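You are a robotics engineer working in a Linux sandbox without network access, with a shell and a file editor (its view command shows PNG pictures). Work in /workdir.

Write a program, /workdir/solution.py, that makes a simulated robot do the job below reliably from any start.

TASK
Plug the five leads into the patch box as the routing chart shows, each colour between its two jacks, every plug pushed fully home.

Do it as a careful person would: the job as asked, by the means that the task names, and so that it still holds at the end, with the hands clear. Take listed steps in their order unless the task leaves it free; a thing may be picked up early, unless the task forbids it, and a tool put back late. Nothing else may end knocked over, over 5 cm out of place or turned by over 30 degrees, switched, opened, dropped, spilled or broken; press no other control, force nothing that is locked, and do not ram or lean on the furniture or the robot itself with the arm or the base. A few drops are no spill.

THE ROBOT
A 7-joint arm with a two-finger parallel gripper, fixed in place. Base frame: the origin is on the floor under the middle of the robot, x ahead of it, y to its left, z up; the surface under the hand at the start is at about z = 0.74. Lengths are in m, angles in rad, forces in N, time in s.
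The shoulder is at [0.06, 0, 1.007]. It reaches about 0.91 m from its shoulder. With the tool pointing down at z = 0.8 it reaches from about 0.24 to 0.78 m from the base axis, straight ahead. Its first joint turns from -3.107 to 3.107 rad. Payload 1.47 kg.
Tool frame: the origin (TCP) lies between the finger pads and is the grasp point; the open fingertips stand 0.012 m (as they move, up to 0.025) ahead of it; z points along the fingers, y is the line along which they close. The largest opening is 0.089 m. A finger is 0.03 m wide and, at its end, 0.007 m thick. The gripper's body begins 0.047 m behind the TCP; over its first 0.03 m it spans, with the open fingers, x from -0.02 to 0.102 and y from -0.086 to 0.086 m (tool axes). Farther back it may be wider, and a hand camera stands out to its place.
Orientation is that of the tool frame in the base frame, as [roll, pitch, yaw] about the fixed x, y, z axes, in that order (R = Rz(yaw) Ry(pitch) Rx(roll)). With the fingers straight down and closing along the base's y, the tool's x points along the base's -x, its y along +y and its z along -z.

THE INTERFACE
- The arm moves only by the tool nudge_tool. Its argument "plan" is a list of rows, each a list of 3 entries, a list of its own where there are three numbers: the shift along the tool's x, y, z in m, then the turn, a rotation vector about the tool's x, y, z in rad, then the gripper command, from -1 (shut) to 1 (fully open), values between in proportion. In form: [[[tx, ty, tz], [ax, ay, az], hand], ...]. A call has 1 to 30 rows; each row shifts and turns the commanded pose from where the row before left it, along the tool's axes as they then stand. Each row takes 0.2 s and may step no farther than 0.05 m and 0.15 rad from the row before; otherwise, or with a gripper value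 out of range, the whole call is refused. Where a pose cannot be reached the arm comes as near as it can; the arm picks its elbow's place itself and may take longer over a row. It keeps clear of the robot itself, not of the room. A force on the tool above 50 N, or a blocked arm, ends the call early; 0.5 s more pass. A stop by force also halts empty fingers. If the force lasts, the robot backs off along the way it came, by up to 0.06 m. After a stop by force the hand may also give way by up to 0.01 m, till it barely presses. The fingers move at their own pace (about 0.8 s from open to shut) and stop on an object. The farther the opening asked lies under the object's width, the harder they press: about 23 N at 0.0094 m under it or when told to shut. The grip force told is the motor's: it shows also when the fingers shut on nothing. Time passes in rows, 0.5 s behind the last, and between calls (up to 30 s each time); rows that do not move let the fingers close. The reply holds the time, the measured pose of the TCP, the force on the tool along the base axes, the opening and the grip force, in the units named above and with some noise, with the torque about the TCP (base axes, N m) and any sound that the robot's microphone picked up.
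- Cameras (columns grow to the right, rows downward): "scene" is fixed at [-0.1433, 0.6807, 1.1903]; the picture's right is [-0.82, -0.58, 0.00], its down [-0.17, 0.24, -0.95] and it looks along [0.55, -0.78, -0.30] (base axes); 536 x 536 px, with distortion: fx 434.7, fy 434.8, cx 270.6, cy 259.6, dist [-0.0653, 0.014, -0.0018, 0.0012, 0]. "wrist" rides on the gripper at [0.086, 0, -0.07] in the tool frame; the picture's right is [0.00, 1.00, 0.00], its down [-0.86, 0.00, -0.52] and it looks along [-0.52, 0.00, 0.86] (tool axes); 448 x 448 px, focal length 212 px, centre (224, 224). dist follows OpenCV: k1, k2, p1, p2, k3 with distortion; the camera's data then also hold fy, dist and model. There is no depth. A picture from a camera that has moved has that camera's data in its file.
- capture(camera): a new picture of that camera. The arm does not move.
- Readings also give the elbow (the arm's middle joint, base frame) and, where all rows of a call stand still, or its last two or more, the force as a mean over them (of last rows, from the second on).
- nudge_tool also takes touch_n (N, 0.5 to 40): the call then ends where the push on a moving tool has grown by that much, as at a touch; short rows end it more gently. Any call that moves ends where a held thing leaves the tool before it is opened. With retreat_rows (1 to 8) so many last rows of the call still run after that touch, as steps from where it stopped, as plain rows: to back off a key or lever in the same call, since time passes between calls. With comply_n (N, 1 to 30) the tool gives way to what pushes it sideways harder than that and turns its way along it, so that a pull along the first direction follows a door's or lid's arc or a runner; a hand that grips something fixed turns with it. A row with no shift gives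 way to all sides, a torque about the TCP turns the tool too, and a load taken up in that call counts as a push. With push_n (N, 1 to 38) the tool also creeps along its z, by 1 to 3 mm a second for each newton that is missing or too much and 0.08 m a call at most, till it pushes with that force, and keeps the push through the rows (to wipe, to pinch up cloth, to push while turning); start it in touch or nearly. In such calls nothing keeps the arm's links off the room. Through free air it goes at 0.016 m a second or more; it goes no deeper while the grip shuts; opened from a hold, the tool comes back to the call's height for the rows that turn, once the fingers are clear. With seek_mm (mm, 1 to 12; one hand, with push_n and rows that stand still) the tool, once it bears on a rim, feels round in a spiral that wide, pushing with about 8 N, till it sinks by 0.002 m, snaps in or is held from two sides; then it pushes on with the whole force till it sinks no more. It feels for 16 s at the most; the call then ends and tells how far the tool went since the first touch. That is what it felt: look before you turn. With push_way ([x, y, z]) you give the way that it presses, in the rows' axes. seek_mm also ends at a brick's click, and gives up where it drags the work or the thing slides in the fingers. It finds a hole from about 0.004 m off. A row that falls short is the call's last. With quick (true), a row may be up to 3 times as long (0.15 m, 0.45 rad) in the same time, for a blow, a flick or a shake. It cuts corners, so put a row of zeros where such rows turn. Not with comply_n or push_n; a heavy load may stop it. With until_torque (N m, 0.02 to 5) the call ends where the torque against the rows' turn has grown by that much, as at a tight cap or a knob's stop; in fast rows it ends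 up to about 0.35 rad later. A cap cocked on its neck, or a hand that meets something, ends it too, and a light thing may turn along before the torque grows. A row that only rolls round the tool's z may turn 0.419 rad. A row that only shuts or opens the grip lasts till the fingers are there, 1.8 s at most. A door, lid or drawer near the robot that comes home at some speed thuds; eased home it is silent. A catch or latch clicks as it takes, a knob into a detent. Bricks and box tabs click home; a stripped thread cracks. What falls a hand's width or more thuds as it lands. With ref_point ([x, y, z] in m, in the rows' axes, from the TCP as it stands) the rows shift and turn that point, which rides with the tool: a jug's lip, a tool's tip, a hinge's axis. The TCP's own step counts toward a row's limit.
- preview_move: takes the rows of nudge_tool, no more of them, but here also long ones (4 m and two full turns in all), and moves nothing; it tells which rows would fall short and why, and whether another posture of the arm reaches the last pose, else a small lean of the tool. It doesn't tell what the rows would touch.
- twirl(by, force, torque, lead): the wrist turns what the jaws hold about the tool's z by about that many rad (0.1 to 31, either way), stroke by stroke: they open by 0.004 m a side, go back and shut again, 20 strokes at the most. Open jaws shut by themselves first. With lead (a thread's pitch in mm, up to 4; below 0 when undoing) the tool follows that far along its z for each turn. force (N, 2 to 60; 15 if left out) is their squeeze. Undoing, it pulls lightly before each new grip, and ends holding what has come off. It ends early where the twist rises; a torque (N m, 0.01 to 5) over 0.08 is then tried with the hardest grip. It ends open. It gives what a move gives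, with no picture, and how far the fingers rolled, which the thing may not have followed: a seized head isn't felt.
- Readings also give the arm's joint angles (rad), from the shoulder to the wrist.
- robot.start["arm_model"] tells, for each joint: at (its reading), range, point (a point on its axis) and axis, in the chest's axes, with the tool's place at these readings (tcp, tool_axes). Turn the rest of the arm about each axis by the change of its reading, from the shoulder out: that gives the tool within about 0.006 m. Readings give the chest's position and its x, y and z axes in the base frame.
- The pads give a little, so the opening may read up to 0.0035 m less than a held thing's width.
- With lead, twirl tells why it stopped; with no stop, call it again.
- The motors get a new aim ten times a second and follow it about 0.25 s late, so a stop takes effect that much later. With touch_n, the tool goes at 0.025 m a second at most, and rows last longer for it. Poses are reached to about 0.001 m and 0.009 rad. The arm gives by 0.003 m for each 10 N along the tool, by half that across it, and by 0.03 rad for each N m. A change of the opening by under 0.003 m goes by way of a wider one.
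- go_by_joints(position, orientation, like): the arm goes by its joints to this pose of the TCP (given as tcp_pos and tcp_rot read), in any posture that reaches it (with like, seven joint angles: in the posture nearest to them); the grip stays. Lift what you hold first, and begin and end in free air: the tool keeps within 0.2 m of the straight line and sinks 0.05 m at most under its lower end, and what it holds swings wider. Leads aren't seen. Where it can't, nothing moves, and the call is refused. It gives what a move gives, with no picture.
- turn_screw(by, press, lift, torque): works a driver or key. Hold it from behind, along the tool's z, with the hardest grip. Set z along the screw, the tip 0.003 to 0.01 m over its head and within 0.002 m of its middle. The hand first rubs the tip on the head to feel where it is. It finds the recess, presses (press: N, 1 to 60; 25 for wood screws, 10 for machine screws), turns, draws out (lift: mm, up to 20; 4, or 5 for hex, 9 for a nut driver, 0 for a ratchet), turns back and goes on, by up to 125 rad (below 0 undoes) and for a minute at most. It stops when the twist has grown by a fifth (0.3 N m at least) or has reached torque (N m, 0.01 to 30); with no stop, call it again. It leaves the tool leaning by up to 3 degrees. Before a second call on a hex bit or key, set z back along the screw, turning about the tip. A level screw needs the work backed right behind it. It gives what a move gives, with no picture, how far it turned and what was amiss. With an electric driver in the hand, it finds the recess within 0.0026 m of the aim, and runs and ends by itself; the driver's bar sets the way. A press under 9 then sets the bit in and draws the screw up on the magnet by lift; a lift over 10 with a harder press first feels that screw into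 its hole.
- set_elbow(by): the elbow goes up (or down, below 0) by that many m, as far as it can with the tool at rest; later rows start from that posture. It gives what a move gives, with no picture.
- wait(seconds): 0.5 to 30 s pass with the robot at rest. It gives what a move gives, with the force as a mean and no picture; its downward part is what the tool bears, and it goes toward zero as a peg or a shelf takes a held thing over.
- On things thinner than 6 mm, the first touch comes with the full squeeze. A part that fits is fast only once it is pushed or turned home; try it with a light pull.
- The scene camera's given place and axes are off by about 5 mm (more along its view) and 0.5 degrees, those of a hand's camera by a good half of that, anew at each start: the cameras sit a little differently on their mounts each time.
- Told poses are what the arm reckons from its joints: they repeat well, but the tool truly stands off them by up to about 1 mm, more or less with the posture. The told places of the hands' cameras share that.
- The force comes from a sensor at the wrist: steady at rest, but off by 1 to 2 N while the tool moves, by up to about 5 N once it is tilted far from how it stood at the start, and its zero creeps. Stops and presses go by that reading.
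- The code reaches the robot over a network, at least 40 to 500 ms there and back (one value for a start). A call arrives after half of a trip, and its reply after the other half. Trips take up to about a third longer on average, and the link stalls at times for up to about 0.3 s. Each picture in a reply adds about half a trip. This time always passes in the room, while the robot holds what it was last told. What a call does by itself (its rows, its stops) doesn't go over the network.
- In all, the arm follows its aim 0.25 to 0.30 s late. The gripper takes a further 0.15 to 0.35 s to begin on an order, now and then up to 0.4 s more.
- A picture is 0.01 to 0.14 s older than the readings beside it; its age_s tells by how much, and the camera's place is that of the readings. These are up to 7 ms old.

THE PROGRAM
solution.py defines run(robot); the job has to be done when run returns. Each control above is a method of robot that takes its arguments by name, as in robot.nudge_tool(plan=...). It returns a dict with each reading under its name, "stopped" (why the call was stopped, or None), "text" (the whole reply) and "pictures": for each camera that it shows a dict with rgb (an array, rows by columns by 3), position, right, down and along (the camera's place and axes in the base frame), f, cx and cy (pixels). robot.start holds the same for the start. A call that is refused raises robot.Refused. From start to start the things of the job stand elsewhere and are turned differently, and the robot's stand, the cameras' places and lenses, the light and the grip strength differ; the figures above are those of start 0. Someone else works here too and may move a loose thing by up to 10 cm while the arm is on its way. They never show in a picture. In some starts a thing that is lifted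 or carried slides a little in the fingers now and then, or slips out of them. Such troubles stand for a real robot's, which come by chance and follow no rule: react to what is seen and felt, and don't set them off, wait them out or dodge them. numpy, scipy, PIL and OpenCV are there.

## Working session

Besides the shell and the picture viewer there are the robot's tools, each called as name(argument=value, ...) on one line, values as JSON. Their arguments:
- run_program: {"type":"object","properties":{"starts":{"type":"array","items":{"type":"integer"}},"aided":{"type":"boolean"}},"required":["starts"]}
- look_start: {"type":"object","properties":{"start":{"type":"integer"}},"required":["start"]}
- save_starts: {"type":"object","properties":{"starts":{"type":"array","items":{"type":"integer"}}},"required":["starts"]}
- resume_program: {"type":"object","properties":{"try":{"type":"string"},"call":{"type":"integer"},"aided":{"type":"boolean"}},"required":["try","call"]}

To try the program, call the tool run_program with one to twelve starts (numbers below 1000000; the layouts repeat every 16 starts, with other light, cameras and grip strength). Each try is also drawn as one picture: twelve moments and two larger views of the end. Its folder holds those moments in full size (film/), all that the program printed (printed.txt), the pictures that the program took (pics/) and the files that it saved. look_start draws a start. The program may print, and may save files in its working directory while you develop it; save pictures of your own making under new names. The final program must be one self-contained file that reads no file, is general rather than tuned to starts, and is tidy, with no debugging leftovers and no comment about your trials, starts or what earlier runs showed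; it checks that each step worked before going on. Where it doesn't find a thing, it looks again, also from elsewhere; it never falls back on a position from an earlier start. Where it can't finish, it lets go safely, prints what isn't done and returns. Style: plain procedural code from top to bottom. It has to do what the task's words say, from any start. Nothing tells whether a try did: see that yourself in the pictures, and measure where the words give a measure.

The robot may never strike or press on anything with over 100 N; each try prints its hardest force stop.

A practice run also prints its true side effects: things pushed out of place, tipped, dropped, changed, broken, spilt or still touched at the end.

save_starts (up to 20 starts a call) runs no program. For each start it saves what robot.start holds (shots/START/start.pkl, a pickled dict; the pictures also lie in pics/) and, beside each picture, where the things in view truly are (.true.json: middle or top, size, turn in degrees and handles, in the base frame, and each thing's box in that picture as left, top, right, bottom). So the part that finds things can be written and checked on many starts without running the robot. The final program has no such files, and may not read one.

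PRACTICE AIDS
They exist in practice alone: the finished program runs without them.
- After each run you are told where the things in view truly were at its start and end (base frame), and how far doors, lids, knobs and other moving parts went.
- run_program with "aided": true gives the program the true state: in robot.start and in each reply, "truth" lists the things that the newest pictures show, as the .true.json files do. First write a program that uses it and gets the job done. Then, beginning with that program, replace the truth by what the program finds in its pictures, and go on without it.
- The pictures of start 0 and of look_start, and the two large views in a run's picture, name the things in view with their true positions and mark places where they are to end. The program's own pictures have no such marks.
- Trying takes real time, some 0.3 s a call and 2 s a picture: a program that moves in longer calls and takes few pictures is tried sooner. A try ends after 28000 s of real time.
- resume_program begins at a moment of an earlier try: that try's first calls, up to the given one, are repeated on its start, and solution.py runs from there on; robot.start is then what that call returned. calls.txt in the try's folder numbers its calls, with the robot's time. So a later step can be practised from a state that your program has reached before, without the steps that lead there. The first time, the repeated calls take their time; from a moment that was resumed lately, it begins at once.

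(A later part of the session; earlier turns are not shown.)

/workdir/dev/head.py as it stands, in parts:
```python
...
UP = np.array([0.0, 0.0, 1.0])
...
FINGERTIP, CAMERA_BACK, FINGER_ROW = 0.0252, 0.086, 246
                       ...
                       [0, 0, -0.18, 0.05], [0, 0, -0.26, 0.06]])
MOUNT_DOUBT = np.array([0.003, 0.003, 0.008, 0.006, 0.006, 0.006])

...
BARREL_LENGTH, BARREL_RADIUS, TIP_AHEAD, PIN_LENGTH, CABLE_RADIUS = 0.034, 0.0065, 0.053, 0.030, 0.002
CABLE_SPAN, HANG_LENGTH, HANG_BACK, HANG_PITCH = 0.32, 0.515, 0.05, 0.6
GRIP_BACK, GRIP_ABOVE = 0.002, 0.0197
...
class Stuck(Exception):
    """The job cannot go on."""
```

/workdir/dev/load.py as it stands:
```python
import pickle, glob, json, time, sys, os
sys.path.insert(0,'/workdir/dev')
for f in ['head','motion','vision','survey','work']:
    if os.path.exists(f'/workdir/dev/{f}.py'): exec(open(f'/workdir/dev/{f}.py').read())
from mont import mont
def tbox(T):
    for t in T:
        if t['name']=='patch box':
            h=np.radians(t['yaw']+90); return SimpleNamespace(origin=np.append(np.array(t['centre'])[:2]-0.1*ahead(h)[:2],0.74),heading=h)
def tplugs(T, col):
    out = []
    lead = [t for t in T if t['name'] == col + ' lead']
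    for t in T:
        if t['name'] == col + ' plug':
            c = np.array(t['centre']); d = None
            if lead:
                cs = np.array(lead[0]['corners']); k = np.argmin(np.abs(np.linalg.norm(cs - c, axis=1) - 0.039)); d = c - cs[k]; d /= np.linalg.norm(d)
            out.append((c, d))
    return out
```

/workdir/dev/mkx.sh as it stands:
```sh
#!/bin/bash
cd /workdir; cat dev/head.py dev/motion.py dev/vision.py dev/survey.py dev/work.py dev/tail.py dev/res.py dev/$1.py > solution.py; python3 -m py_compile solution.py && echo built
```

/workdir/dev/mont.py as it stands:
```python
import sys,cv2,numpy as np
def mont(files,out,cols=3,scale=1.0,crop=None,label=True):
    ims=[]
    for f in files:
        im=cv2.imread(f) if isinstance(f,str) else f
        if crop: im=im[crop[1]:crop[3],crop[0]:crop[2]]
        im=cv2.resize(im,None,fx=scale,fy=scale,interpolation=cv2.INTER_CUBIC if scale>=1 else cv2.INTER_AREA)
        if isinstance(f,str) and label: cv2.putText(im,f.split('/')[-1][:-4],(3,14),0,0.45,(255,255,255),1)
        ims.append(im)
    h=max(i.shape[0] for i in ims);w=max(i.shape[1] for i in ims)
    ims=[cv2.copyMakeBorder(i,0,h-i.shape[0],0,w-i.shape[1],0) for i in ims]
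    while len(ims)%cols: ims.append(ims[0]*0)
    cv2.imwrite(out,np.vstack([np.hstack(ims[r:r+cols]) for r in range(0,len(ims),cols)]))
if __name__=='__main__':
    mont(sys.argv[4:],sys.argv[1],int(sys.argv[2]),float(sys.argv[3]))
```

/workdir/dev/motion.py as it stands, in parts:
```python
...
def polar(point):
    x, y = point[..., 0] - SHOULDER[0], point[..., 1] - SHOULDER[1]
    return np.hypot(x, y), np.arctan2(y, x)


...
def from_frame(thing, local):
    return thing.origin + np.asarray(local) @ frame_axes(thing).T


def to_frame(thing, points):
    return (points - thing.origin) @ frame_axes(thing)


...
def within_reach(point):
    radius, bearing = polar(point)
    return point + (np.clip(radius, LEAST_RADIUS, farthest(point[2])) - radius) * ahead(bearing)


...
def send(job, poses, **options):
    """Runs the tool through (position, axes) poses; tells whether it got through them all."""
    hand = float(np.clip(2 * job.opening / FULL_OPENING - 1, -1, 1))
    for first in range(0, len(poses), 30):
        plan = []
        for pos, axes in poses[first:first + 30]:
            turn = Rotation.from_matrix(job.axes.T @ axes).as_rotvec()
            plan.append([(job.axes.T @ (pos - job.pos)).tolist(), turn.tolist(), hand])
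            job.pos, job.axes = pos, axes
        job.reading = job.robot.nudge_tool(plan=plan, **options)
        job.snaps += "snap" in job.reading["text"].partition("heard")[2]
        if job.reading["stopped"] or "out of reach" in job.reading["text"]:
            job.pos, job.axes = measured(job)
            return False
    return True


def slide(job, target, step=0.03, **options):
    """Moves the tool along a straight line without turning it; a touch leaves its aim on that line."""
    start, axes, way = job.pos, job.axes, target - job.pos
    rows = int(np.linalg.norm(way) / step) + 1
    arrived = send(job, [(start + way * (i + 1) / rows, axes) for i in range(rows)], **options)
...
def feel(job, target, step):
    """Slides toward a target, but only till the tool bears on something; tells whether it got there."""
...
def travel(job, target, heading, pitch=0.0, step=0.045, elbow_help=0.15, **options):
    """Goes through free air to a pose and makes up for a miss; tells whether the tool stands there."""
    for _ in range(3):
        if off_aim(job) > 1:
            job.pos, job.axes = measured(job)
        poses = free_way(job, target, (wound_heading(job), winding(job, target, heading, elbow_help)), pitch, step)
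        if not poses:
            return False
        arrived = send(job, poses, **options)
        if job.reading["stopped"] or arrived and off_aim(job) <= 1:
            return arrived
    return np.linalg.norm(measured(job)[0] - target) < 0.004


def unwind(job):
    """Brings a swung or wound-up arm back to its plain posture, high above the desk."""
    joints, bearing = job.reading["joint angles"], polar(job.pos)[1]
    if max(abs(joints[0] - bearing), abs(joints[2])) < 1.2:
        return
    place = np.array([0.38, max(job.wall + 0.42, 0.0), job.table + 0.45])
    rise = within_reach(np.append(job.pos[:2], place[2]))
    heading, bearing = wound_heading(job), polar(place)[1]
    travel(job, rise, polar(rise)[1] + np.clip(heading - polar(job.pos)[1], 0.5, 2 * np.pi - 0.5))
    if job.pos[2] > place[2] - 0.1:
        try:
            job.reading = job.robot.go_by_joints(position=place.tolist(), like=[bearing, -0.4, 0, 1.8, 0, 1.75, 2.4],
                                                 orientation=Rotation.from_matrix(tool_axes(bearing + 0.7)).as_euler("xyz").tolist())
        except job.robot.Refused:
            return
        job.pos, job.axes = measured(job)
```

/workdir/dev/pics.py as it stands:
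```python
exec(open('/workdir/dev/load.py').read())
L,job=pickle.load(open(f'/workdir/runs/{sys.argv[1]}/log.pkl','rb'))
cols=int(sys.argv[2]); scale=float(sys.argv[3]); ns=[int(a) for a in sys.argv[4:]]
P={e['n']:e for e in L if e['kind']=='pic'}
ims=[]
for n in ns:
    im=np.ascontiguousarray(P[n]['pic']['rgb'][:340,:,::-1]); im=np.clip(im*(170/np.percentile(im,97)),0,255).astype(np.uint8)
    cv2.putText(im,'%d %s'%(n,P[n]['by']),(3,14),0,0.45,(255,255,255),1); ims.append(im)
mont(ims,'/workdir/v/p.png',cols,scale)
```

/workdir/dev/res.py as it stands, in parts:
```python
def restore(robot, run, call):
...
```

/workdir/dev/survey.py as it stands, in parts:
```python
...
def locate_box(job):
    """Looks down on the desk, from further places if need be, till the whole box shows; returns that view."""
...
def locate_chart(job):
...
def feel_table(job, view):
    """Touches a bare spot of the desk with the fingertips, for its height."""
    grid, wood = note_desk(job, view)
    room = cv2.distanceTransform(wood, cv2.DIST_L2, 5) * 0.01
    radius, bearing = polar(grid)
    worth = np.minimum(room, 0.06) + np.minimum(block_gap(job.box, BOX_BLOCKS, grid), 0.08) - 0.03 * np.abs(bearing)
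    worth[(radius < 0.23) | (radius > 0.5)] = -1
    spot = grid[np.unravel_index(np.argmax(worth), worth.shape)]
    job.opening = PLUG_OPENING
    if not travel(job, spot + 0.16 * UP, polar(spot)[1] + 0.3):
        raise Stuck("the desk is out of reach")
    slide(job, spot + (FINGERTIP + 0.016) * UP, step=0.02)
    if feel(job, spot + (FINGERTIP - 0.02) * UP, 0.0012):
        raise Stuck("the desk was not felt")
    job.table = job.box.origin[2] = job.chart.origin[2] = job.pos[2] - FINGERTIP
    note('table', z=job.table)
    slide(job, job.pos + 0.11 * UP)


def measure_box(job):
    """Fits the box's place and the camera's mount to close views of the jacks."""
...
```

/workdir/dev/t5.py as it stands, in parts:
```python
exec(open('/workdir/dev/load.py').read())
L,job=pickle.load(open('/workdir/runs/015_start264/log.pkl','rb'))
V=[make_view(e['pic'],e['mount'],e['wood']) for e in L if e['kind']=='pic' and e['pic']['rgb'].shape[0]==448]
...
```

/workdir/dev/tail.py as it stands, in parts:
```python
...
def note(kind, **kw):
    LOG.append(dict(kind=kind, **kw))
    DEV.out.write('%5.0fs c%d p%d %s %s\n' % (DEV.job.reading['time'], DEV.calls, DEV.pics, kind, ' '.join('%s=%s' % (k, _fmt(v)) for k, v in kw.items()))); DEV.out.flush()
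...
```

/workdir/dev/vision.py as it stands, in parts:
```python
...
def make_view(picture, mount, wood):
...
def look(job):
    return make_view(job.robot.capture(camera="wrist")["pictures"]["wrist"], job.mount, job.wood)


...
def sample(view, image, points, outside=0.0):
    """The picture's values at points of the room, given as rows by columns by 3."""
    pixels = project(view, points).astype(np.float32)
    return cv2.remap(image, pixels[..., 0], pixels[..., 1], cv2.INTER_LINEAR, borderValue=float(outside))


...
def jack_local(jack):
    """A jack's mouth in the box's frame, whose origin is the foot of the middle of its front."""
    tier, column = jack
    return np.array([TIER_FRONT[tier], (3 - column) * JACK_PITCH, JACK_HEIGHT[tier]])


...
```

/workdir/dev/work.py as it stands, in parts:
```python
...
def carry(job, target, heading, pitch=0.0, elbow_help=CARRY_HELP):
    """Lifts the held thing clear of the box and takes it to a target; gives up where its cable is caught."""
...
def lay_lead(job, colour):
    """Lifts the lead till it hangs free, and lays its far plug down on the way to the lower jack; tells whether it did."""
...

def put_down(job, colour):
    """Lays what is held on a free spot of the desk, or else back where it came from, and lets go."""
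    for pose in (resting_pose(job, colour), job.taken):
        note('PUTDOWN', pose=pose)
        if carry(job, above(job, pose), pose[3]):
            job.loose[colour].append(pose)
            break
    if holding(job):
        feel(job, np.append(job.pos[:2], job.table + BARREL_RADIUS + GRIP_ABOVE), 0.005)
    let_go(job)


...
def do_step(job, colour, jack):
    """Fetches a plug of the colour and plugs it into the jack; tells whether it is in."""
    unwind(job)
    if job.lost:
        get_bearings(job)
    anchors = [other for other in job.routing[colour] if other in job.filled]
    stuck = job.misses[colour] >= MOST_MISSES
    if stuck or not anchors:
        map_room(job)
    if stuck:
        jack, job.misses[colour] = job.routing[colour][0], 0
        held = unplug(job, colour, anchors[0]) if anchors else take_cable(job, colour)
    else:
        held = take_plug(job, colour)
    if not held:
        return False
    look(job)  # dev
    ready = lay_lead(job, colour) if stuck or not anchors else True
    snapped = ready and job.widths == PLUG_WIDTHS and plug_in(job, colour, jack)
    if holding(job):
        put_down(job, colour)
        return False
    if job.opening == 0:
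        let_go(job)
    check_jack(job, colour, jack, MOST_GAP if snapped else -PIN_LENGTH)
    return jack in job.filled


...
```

```bash
cd /workdir; ls runs/016_start261/film | tail -1; python3 - <<'E'
import pickle,numpy as np
for run,a,b in (('014_start269',140,200),('014_start264',278,306)):
    L,job=pickle.load(open('runs/%s/log.pkl'%run,'rb'))
    for e in L:
        if e['kind']=='step': last=e
        if e['kind']=='move' and a<=e['call']<=b:
            r=e['reading']; p=r['tcp_pos']; print(e['call'],last['step'],'rad %.3f b %.2f z %.3f'%(np.hypot(p[0]-.06,p[1]),np.arctan2(p[1],p[0]-.06),p[2]),r['joint angles'],r['elbow'])
    print()
E
cp runs/016_start261/film/$(ls runs/016_start261/film | tail -1) v/p.png
```

```text
11_13s.png
140 ('orange', (1, 1)) rad 0.343 b 0.38 z 0.838 [-0.15, -0.232, 0.55, 2.667, 0.188, 0.686, -2.908] [0.04, 0.0309, 1.302]
141 ('orange', (1, 1)) rad 0.352 b 0.37 z 0.838 [-0.166, -0.188, 0.55, 2.628, 0.154, 0.689, -2.89] [0.0541, 0.0289, 1.3029]
142 ('orange', (1, 1)) rad 0.354 b 0.37 z 0.838 [-0.169, -0.178, 0.548, 2.616, 0.147, 0.698, -2.889] [0.057, 0.0281, 1.3029]
143 ('orange', (1, 1)) rad 0.354 b 0.37 z 0.838 [-0.171, -0.173, 0.55, 2.613, 0.143, 0.702, -2.885] [0.0581, 0.028, 1.3028]
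144 ('orange', (1, 1)) rad 0.354 b 0.37 z 0.838 [-0.168, -0.176, 0.548, 2.616, 0.14, 0.7, -2.882] [0.057, 0.0281, 1.303]
145 ('orange', (1, 1)) rad 0.353 b 0.37 z 0.838 [-0.166, -0.18, 0.548, 2.62, 0.143, 0.7, -2.883] [0.0558, 0.0281, 1.3031]
146 ('orange', (1, 1)) rad 0.353 b 0.37 z 0.858 [-0.152, -0.237, 0.529, 2.597, 0.168, 0.775, -2.904] [0.039, 0.0298, 1.302]
147 ('orange', (1, 1)) rad 0.353 b 0.37 z 0.918 [-0.124, -0.36, 0.473, 2.506, 0.19, 0.984, -2.932] [0.0042, 0.0308, 1.2981]
148 ('orange', (1, 1)) rad 0.353 b 0.37 z 0.918 [-0.12, -0.372, 0.468, 2.519, 0.197, 0.974, -2.941] [0.001, 0.0312, 1.2972]
150 ('yellow', (0, 5)) rad 0.299 b 0.10 z 1.083 [-0.918, -0.846, 0.627, 2.222, 0.456, 1.648, 0.545] [-0.032, 0.1709, 1.233]
151 ('yellow', (0, 5)) rad 0.274 b -0.03 z 1.160 [-1.035, -0.813, 0.52, 2.009, 0.38, 1.848, 2.325] [-0.01, 0.1691, 1.2409]
152 ('yellow', (0, 5)) rad 0.275 b -0.03 z 1.160 [-1.037, -0.805, 0.518, 2.004, 0.382, 1.852, 2.323] [-0.009, 0.1679, 1.243]
154 ('yellow', (0, 5)) rad 0.422 b -0.65 z 0.895 [-0.997, -0.066, 0.346, 2.33, 0.035, 0.88, 0.925] [0.0912, -0.0151, 1.303]
155 ('yellow', (0, 5)) rad 0.424 b -0.64 z 0.896 [-0.995, -0.058, 0.349, 2.316, 0.021, 0.887, 0.932] [0.0928, -0.0172, 1.302]
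157 ('yellow', (0, 5)) rad 0.442 b -0.70 z 0.817 [-1.002, 0.161, 0.3, 2.335, -0.087, 0.654, 0.916] [0.1251, -0.0732, 1.2878]
159 ('yellow', (0, 5)) rad 0.442 b -0.70 z 0.787 [-1.04, 0.239, 0.332, 2.346, -0.154, 0.576, 0.974] [0.1341, -0.093, 1.2801]
160 ('yellow', (0, 5)) rad 0.442 b -0.70 z 0.767 [-1.023, 0.293, 0.309, 2.349, -0.188, 0.522, 1.0] [0.143, -0.1049, 1.2731]
161 ('yellow', (0, 5)) rad 0.442 b -0.70 z 0.767 [-1.023, 0.293, 0.309, 2.349, -0.19, 0.522, 1.0] [0.143, -0.1049, 1.2731]
163 ('yellow', (0, 5)) rad 0.442 b -0.70 z 0.896 [-1.031, 0.0, 0.332, 2.257, -0.007, 0.887, 0.866] [0.1001, -0.0342, 1.3001]
164 ('yellow', (0, 5)) rad 0.443 b -0.70 z 1.316 [-1.292, -0.351, 0.293, 1.567, 0.468, 1.438, 2.499] [0.0601, 0.0561, 1.299]
165 ('yellow', (0, 5)) rad 0.442 b -0.70 z 1.315 [-1.29, -0.365, 0.284, 1.587, 0.48, 1.426, 2.487] [0.0581, 0.0593, 1.299]
166 ('yellow', (0, 5)) rad 0.431 b -0.89 z 1.315 [-1.349, -0.386, 0.19, 1.616, 0.44, 1.417, 2.51] [0.056, 0.063, 1.2979]
167 ('yellow', (0, 5)) rad 0.432 b -0.89 z 1.255 [-1.37, -0.483, 0.215, 1.874, 0.482, 1.265, 2.445] [0.0529, 0.091, 1.2899]
168 ('yellow', (0, 5)) rad 0.354 b -0.73 z 1.154 [-1.484, -0.878, 0.311, 2.347, 0.735, 1.295, 2.157] [0.0591, 0.1942, 1.2319]
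169 ('yellow', (0, 5)) rad 0.352 b -0.73 z 1.156 [-1.484, -0.887, 0.311, 2.346, 0.728, 1.295, 2.157] [0.0589, 0.196, 1.231]
170 ('yellow', (0, 5)) rad 0.217 b -0.31 z 0.895 [-1.206, -1.286, 0.82, 2.887, 0.782, 1.456, 2.119] [-0.001, 0.2668, 1.1239]
172 ('yellow', (0, 5)) rad 0.218 b -0.31 z 0.875 [-1.189, -1.265, 0.881, 2.925, 0.84, 1.4, 2.119] [-0.0031, 0.265, 1.1269]
173 ('yellow', (0, 5)) rad 0.218 b -0.30 z 0.874 [-1.192, -1.257, 0.887, 2.922, 0.845, 1.4, 2.126] [-0.001, 0.2639, 1.1291]
174 ('yellow', (0, 5)) rad 0.218 b -0.30 z 0.854 [-1.187, -1.234, 0.962, 2.957, 0.918, 1.346, 2.115] [0.0, 0.2631, 1.1321]
175 ('yellow', (0, 5)) rad 0.218 b -0.30 z 0.854 [-1.187, -1.234, 0.962, 2.957, 0.918, 1.346, 2.115] [0.0, 0.2631, 1.1321]
176 ('yellow', (0, 5)) rad 0.218 b -0.30 z 0.854 [-1.187, -1.234, 0.962, 2.957, 0.918, 1.346, 2.115] [0.0, 0.2631, 1.1321]
177 ('yellow', (0, 5)) rad 0.218 b -0.30 z 0.854 [-1.187, -1.234, 0.962, 2.957, 0.918, 1.346, 2.115] [0.0, 0.2631, 1.1321]
178 ('yellow', (0, 5)) rad 0.218 b -0.30 z 0.854 [-1.187, -1.234, 0.962, 2.957, 0.918, 1.346, 2.115] [0.0, 0.2631, 1.1321]
179 ('yellow', (0, 5)) rad 0.218 b -0.30 z 0.854 [-1.187, -1.234, 0.962, 2.957, 0.918, 1.346, 2.115] [0.0, 0.2631, 1.1321]
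180 ('yellow', (0, 5)) rad 0.218 b -0.30 z 0.854 [-1.187, -1.234, 0.962, 2.957, 0.918, 1.346, 2.115] [0.0, 0.2631, 1.1321]
181 ('yellow', (0, 5)) rad 0.218 b -0.30 z 0.854 [-1.187, -1.234, 0.962, 2.957, 0.918, 1.346, 2.115] [0.0, 0.2631, 1.1321]
182 ('yellow', (0, 5)) rad 0.218 b -0.31 z 0.856 [-1.187, -1.237, 0.953, 2.955, 0.909, 1.351, 2.115] [0.0, 0.264, 1.131]
183 ('yellow', (0, 5)) rad 0.218 b -0.30 z 0.897 [-1.21, -1.274, 0.813, 2.88, 0.773, 1.459, 2.129] [0.0, 0.2659, 1.1271]
184 ('yellow', (0, 5)) rad 0.456 b -0.95 z 0.895 [-2.686, -0.805, 1.518, 2.142, 0.869, 1.223, 2.932] [0.2711, 0.045, 1.2118]
185 ('yellow', (0, 5)) rad 0.455 b -0.95 z 0.894 [-2.677, -0.808, 1.51, 2.154, 0.878, 1.215, 2.939] [0.2712, 0.0469, 1.2119]
186 ('yellow', (0, 5)) rad 0.456 b -0.95 z 0.767 [-2.866, -0.918, 1.864, 2.211, 1.141, 0.988, 2.819] [0.306, 0.017, 1.173]
187 ('yellow', (0, 5)) rad 0.456 b -0.95 z 0.766 [-2.869, -0.918, 1.864, 2.21, 1.141, 0.99, 2.819] [0.3072, 0.017, 1.173]
188 ('yellow', (0, 5)) rad 0.456 b -0.95 z 0.767 [-2.868, -0.918, 1.864, 2.21, 1.141, 0.988, 2.819] [0.3072, 0.017, 1.173]
189 ('yellow', (0, 5)) rad 0.456 b -0.95 z 0.767 [-2.868, -0.918, 1.864, 2.21, 1.141, 0.988, 2.819] [0.3072, 0.017, 1.173]
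190 ('yellow', (0, 5)) rad 0.456 b -0.95 z 0.786 [-2.833, -0.895, 1.805, 2.213, 1.098, 1.019, 2.838] [0.3012, 0.023, 1.181]
191 ('yellow', (0, 5)) rad 0.455 b -0.95 z 0.846 [-2.737, -0.845, 1.634, 2.196, 0.974, 1.124, 2.896] [0.2839, 0.0391, 1.1992]
192 ('yellow', (0, 5)) rad 0.455 b -0.95 z 1.190 [-2.733, -0.37, 1.408, 1.37, 0.377, 1.812, 2.354] [0.1711, -0.009, 1.283]
194 ('yellow', (0, 5)) rad 0.275 b -0.03 z 1.161 [-0.159, -0.621, 0.075, 2.03, 0.044, 1.73, 2.782] [-0.0659, 0.0238, 1.2761]
196 ('yellow', (0, 5)) rad 0.363 b -0.82 z 0.925 [0.604, -1.012, -1.155, 2.405, -0.908, 1.408, -1.244] [-0.108, -0.1741, 1.18]
197 ('yellow', (0, 5)) rad 0.374 b -0.91 z 0.897 [0.604, -1.136, -1.251, 2.402, -1.049, 1.449, -1.768] [-0.125, -0.188, 1.1449]
198 ('yellow', (0, 5)) rad 0.373 b -0.91 z 0.897 [0.607, -1.129, -1.248, 2.403, -1.049, 1.452, -1.763] [-0.1229, -0.1881, 1.1471]
200 ('yellow', (0, 5)) rad 0.396 b -1.01 z 0.817 [0.625, -1.189, -1.503, 2.393, -1.264, 1.344, -1.93] [-0.129, -0.201, 1.1191]

278 ('blue', (1, 0)) rad 0.400 b 0.23 z 0.917 [-0.246, -0.166, 0.461, 2.344, 0.093, 0.981, -2.581] [0.0639, 0.0228, 1.304]
279 ('blue', (1, 0)) rad 0.399 b 0.24 z 0.917 [-0.239, -0.19, 0.463, 2.375, 0.103, 0.942, -2.583] [0.056, 0.0249, 1.304]
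281 ('green', (0, 4)) rad 0.310 b -0.07 z 1.089 [-1.094, -0.799, 0.649, 2.176, 0.442, 1.644, 0.74] [0.005, 0.1749, 1.2411]
282 ('green', (0, 4)) rad 0.272 b -0.20 z 1.162 [-1.627, -1.011, 0.6, 1.967, 0.562, 2.03, 2.035] [0.1019, 0.2231, 1.199]
283 ('green', (0, 4)) rad 0.270 b -0.20 z 1.160 [-1.623, -1.021, 0.597, 1.979, 0.56, 2.021, 2.03] [0.1011, 0.225, 1.1968]
285 ('green', (0, 4)) rad 0.648 b -0.44 z 0.897 [-2.985, -0.944, 2.105, 1.23, 0.789, 1.374, 1.047] [0.3171, -0.0048, 1.157]
286 ('green', (0, 4)) rad 0.648 b -0.44 z 0.896 [-2.979, -0.944, 2.105, 1.236, 0.792, 1.37, 1.049] [0.3169, -0.0042, 1.1569]
288 ('green', (0, 4)) rad 0.654 b -0.48 z 0.816 [-3.035, -1.061, 2.152, 1.279, 0.878, 1.244, 0.965] [0.3329, -0.0149, 1.125]
290 ('green', (0, 4)) rad 0.654 b -0.48 z 0.786 [-3.039, -1.107, 2.171, 1.29, 0.911, 1.199, 0.951] [0.3381, -0.015, 1.112]
291 ('green', (0, 4)) rad 0.654 b -0.48 z 0.767 [-3.053, -1.121, 2.211, 1.297, 0.908, 1.157, 0.949] [0.34, -0.0181, 1.1071]
292 ('green', (0, 4)) rad 0.654 b -0.48 z 0.767 [-3.053, -1.121, 2.211, 1.297, 0.908, 1.157, 0.949] [0.34, -0.017, 1.106]
294 ('green', (0, 4)) rad 0.653 b -0.48 z 0.896 [-3.039, -0.976, 2.084, 1.196, 0.822, 1.395, 1.0] [0.3201, -0.0189, 1.1504]
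295 ('green', (0, 4)) rad 0.556 b -0.48 z 1.258 [-2.499, -0.023, 2.093, 1.372, -0.222, 1.299, -2.087] [0.113, -0.0171, 1.299]
296 ('green', (0, 4)) rad 0.541 b -0.48 z 1.314 [-2.414, 0.019, 2.072, 1.262, -0.323, 1.37, -2.62] [0.1051, -0.0208, 1.3]
297 ('green', (0, 4)) rad 0.510 b -1.05 z 1.314 [-2.669, 0.323, 2.11, 1.354, -0.717, 1.506, -2.396] [0.0209, -0.071, 1.2929]
298 ('green', (0, 4)) rad 0.510 b -1.05 z 1.254 [-2.69, 0.499, 2.203, 1.618, -0.88, 1.44, -2.241] [-0.0231, -0.0882, 1.279]
299 ('green', (0, 4)) rad 0.512 b -1.05 z 1.254 [-2.684, 0.494, 2.196, 1.611, -0.878, 1.44, -2.244] [-0.0219, -0.088, 1.2802]
300 ('green', (0, 4)) rad 0.420 b -0.96 z 1.155 [-2.712, 0.935, 2.457, 2.164, -1.103, 1.536, -1.958] [-0.119, -0.118, 1.2141]
301 ('green', (0, 4)) rad 0.203 b -0.18 z 0.895 [-2.494, 1.293, 2.389, 2.923, -0.723, 1.459, -2.241] [-0.135, -0.1919, 1.1241]
303 ('green', (0, 4)) rad 0.206 b -0.18 z 0.875 [-2.503, 1.271, 2.316, 2.958, -0.794, 1.401, -2.236] [-0.1331, -0.1918, 1.1279]
304 ('green', (0, 4)) rad 0.206 b -0.18 z 0.794 [-3.058, 0.667, 2.716, 3.142, -0.426, 0.672, -2.653] [-0.081, -0.0339, 1.2671]
305 ('green', (0, 4)) rad 0.206 b -0.18 z 0.794 [-3.056, 0.667, 2.716, 3.142, -0.428, 0.672, -2.651] [-0.081, -0.0339, 1.2671]
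306 ('green', (0, 4)) rad 0.207 b -0.18 z 0.794 [-3.053, 0.661, 2.716, 3.138, -0.426, 0.668, -2.649] [-0.0803, -0.034, 1.2679]
```

View /workdir/v/p.png

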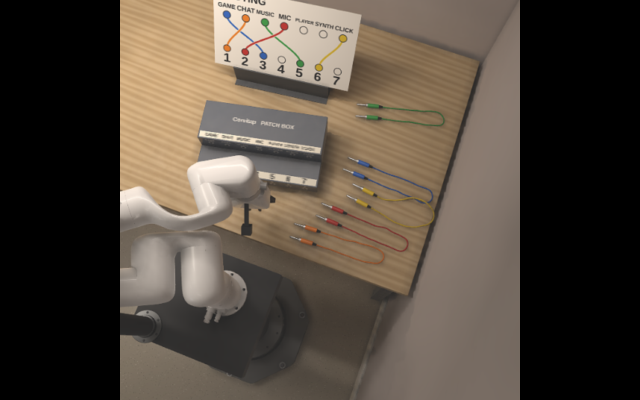

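```bash
cd /workdir; cat > dev/reach.py <<'E'
exec(open('/workdir/dev/load.py').read())
ims=[]
for pat in sys.argv[1:]:
  for run in sorted(glob.glob('/workdir/runs/'+pat+'*')):
    if not os.path.exists(run+'/log.pkl'): continue
    L,job=pickle.load(open(run+'/log.pkl','rb'))
    if len(job.filled)<10: continue
    e=[e for e in L if e['kind']=='pic'][-1]; v=make_view(e['pic'],e['mount'],e['wood'])
    d,l=np.mgrid[0.12:-0.3:-0.0015,0.33:-0.33:-0.0015]
    G=from_frame(job.box,np.dstack([d,l,np.full_like(d,0.008)]))
    im=np.dstack([sample(v,v.rgb[...,c].astype(np.float32),G) for c in (2,1,0)]); im=np.ascontiguousarray(np.clip(im*190/np.percentile(im,95),0,255).astype(np.uint8))
    c=to_frame(job.box,np.array([[0.16,0.13,0.74],[0.16,-0.13,0.74],[0,-0.13,0.74],[0,0.13,0.74]]))
    cv2.polylines(im,[np.int32(np.c_[(0.33-c[:,1])/0.0015,(0.12-c[:,0])/0.0015])],True,(255,255,255),1)
    for r in (0.15,0.2): cv2.line(im,(0,int((0.12+r)/0.0015)),(20,int((0.12+r)/0.0015)),(255,255,255))
    cv2.putText(im,run[-12:],(3,14),0,0.45,(255,255,255),1); ims.append(im)
mont(ims,'/workdir/v/p.png',4,0.85)
E
python3 dev/reach.py 013 014
```

```text
(no output)
```

View /workdir/v/p.png

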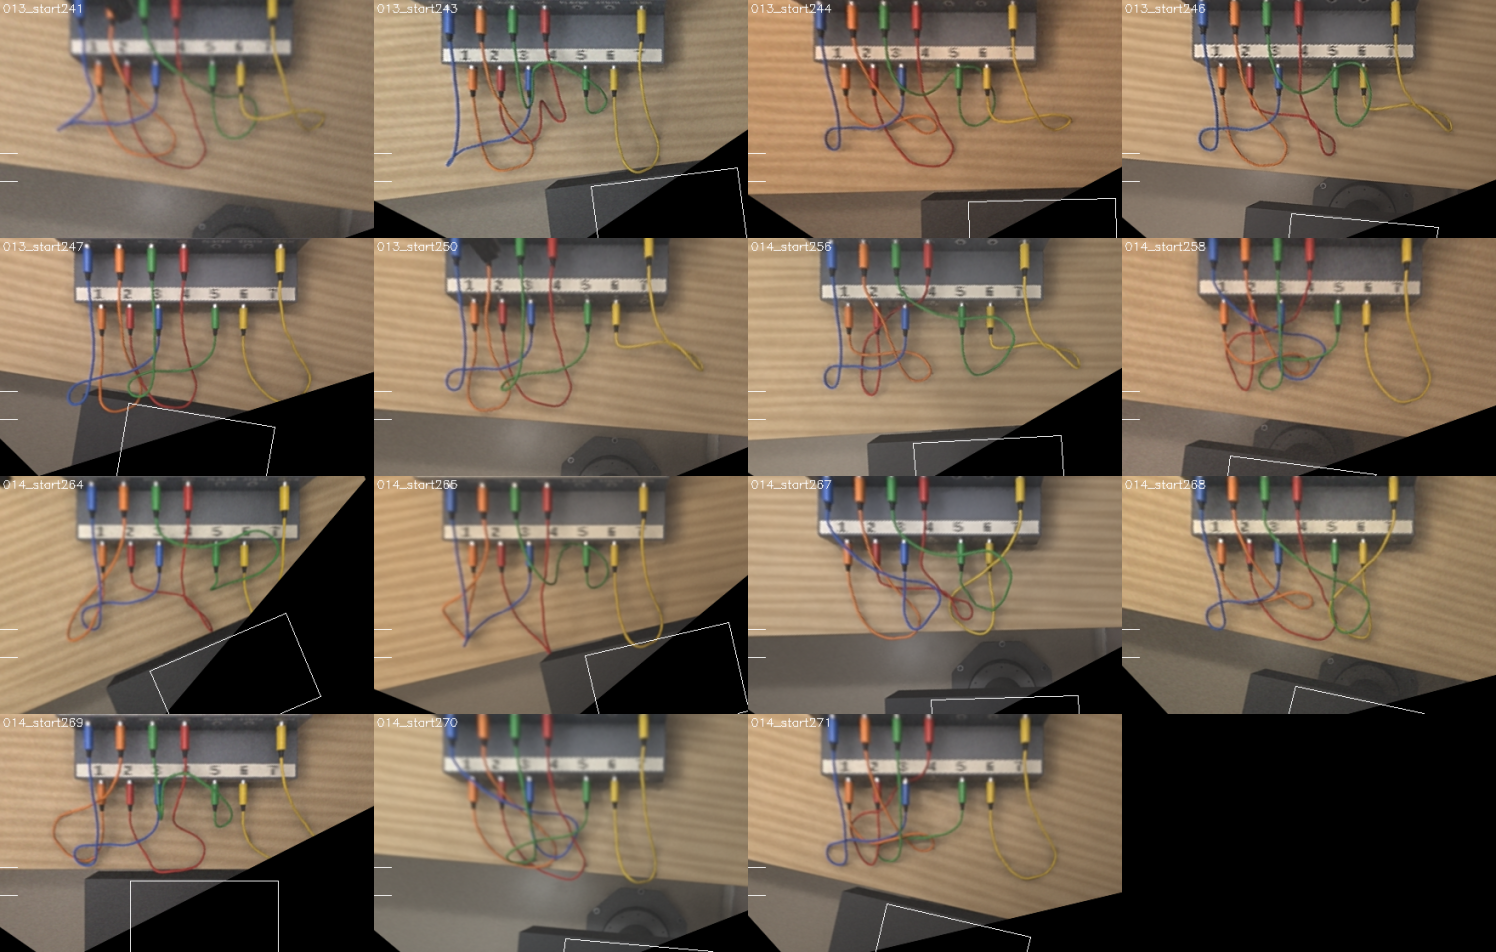

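```bash
cd /workdir; cp -r dev dev_bak1; python3 - <<'E'
import re
def sub(f,a,b,n=1):
    s=open(f).read(); assert s.count(a)>=1,(f,a); assert n==0 or s.count(a)==n,(f,a,s.count(a)); open(f,'w').write(s.replace(a,b))
# posture
sub('dev/motion.py','''    if max(abs(joints[0] - bearing), abs(joints[2])) < 1.2:
        return''','''    if abs(joints[0] - bearing) < 1.2 and -1.2 < joints[2] < 0.35:
        return''')
sub('dev/survey.py','''    """Touches a bare spot of the desk with the fingertips, for its height."""''','''    """Touches a bare spot of the desk with the fingertips, for its height; tells whether it was felt."""''')
sub('dev/survey.py','''    worth[(radius < 0.23) | (radius > 0.5)] = -1
''','''    worth -= np.maximum(np.maximum(0.27 - radius, radius - 0.5), 0)
''')
sub('dev/survey.py','''        raise Stuck("the desk is out of reach")
    slide(job, spot + (FINGERTIP + 0.016) * UP, step=0.02)
    if feel(job, spot + (FINGERTIP - 0.02) * UP, 0.0012):
        raise Stuck("the desk was not felt")
    job.table = job.box.origin[2] = job.chart.origin[2] = job.pos[2] - FINGERTIP
    note('table', z=job.table)
    slide(job, job.pos + 0.11 * UP)
''','''        return False
    felt = slide(job, spot + (FINGERTIP + 0.016) * UP, step=0.02) and not feel(job, spot + (FINGERTIP - 0.02) * UP, 0.0012)
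    if felt:
        job.table = job.box.origin[2] = job.chart.origin[2] = job.pos[2] - FINGERTIP
    note('table', z=job.table)
    slide(job, spot + 0.14 * UP)
    return felt
''')
sub('dev/survey.py','''    for _ in range(3):
        view = locate_box(job)
        locate_chart(job)
        if not job.felt:
            feel_table(job, view)
            job.felt = True
        if measure_box(job):
            job.lost = False
            return
    raise Stuck("the jacks were not found")''','''    for _ in range(3):
        unwind(job)
        view = locate_box(job)
        locate_chart(job)
        job.felt = job.felt or feel_table(job, view)
        if job.felt and measure_box(job):
            job.lost = False
            return
    raise Stuck("the jacks were not found" if job.felt else "the desk was not felt")''')
sub('dev/head.py','''MOUNT_DOUBT =''','''STAND_FRONT, STAND_SIDES = 0.16, (-0.13, 0.2)
MOUNT_DOUBT =''')
sub('dev/head.py','CABLE_SPAN, HANG_LENGTH, HANG_BACK, HANG_PITCH = 0.32, 0.515, 0.05, 0.6','CABLE_SPAN, TAUT_SPAN, LOOP_REACH = 0.32, 0.4, 0.185\nHANG_LENGTH, HANG_BACK, HANG_PITCH = 0.515, 0.05, 0.6')
sub('dev/work.py','''def put_down(job, colour):''','''def draw_aside(job, colour):
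    """Draws a half-plugged lead's slack out to the side, where its loop would otherwise reach the robot's stand."""
    lower, upper = (jack_local(jack)[1] for jack in job.routing[colour])
    x, y, _ = from_frame(job.box, [-LOOP_REACH, (lower + upper) / 2, 0])
    if x < STAND_FRONT and STAND_SIDES[0] - 0.06 < y < STAND_SIDES[1] + 0.06:
        side = np.sign(to_frame(job.box, job.pos)[1] - lower)
        note('ASIDE', side=side)
        carry(job, within_reach(from_frame(job.box, [-0.04, lower + side * TAUT_SPAN, 0.07])), job.box.heading + side * 1.3)


def put_down(job, colour):''')
sub('dev/work.py','''    ready = lay_lead(job, colour) if stuck or not anchors else True
''','''    ready = lay_lead(job, colour) if stuck or not anchors else draw_aside(job, colour) or True
''')
E
cat > dev/x1.py <<'E'
def _run(robot):
    job = restore(robot, '014_start264', 192)
    job.filled.add((0, 5))
    job.loose['yellow'] = [np.array([*from_frame(job.box, [0.08, -0.31, 0.0065]), -1.4, 0])]
    _c = carry
    def spy(job, *a, **k):
        r = _c(job, *a, **k); look(job); return r
    globals()['carry'] = spy
    print(do_step(job, 'yellow', (1, 6)))
    p = np.array([0.3, -0.05, job.table + 0.3]); travel(job, p, polar(p)[1] + 1.57); look(job)
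E
dev/mkx.sh x1
```

```text
built
```

resume_program(try="014_start264", call=192, aided=true)

```text
start 264: the program ran to its end; ended at 574 s after 33 calls; force stops 0; side effects: none; picture: runs/017_start264/film.png
truly, at the start (base frame, m): blue lead middle [0.496, -0.472, 0.742]; blue plug middle [0.472, -0.33, 0.746], turned -7.0 degrees; blue plug middle [0.512, -0.329, 0.746], turned -4.0 degrees; orange lead middle [0.221, -0.48, 0.742]; orange plug middle [0.216, -0.337, 0.746], turned 179.0 degrees; orange plug middle [0.255, -0.341, 0.746], turned -151.0 degrees; green lead middle [0.621, -0.435, 0.742]; green plug middle [0.643, -0.293, 0.746], turned -24.0 degrees; green plug middle [0.682, -0.305, 0.746], turned 172.0 degrees; red lead middle [0.34, -0.498, 0.742]; red plug middle [0.317, -0.356, 0.746], turned -5.0 degrees; red plug middle [0.357, -0.358, 0.746], turned -174.0 degrees; yellow lead middle [0.418, -0.463, 0.742]; yellow plug middle [0.398, -0.321, 0.746], turned -175.0 degrees; yellow plug middle [0.438, -0.321, 0.746], turned -80.0 degrees
truly, at the end (base frame, m): blue lead middle [0.496, -0.472, 0.742]; orange lead middle [0.32, 0.154, 0.776]; orange plug middle [0.443, 0.042, 0.818], turned 67.0 degrees; orange plug middle [0.388, 0.117, 0.766], turned -123.0 degrees; green lead middle [0.621, -0.435, 0.742]; green plug middle [0.643, -0.293, 0.746], turned -24.0 degrees; green plug middle [0.682, -0.305, 0.746], turned 172.0 degrees; red lead middle [0.269, 0.024, 0.777]; red plug middle [0.369, 0.073, 0.766], turned 71.0 degrees; red plug middle [0.405, -0.047, 0.818], turned 69.0 degrees; yellow lead middle [0.225, -0.141, 0.77]; yellow plug middle [0.294, -0.104, 0.766], turned -112.0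 degrees; yellow plug middle [0.349, -0.179, 0.818], turned -114.0 degrees; patch box middle [0.434, -0.059, 0.792], turned -113.0 degrees
True
```

```bash
cd /workdir; cat runs/017_start264/out.txt | cut -c1-150; python3 dev/pics.py 017_start264 3 1.0 3 4 5 6 8 9
```

```text
  491s c2 p1 choose effort=0 known=[0.2928, -0.3343, 0.7464, -1.4, 0.0] plugs=((0.0519, [0.2856, -0.335, 0.7464, 5.1442, 0.0]))
  494s c4 p2 take colour=yellow first=[0.2856, -0.335, 0.7464, 5.1442, 0.0] free=[0.2856, -0.3341, 0.7485, 5.1416, -0.0663] free_score=0.9371 flat=[0.
  500s c7 p2 grip above=0.0000 width=0.0129
  500s c8 p3 ASIDE side=-1.0000
  538s c15 p6 boxcheck agreeing=3 plugs=2 shift=[-0.0004, -0.0003, 0.0] turn=-0.0013
  538s c15 p6 inhand slid=-0.0021 tilt=-2.2179
  548s c20 p7 push1 short=0.0301
  548s c21 p7 STOP pos=(0.3259, -0.1695, 0.8407) why=stopped in row 5: it sank and bears again, or is held from two sides; the commanded pose is now t
  551s c21 p7 seek short=0.0113
  554s c22 p7 push2 short=0.0007 snaps=1 force=8.7453
  555s c23 p7 push2 short=-0.0002 snaps=1 force=18.0317
  562s c29 p8 seated jack=(1, 6) gap=-0.0010
```

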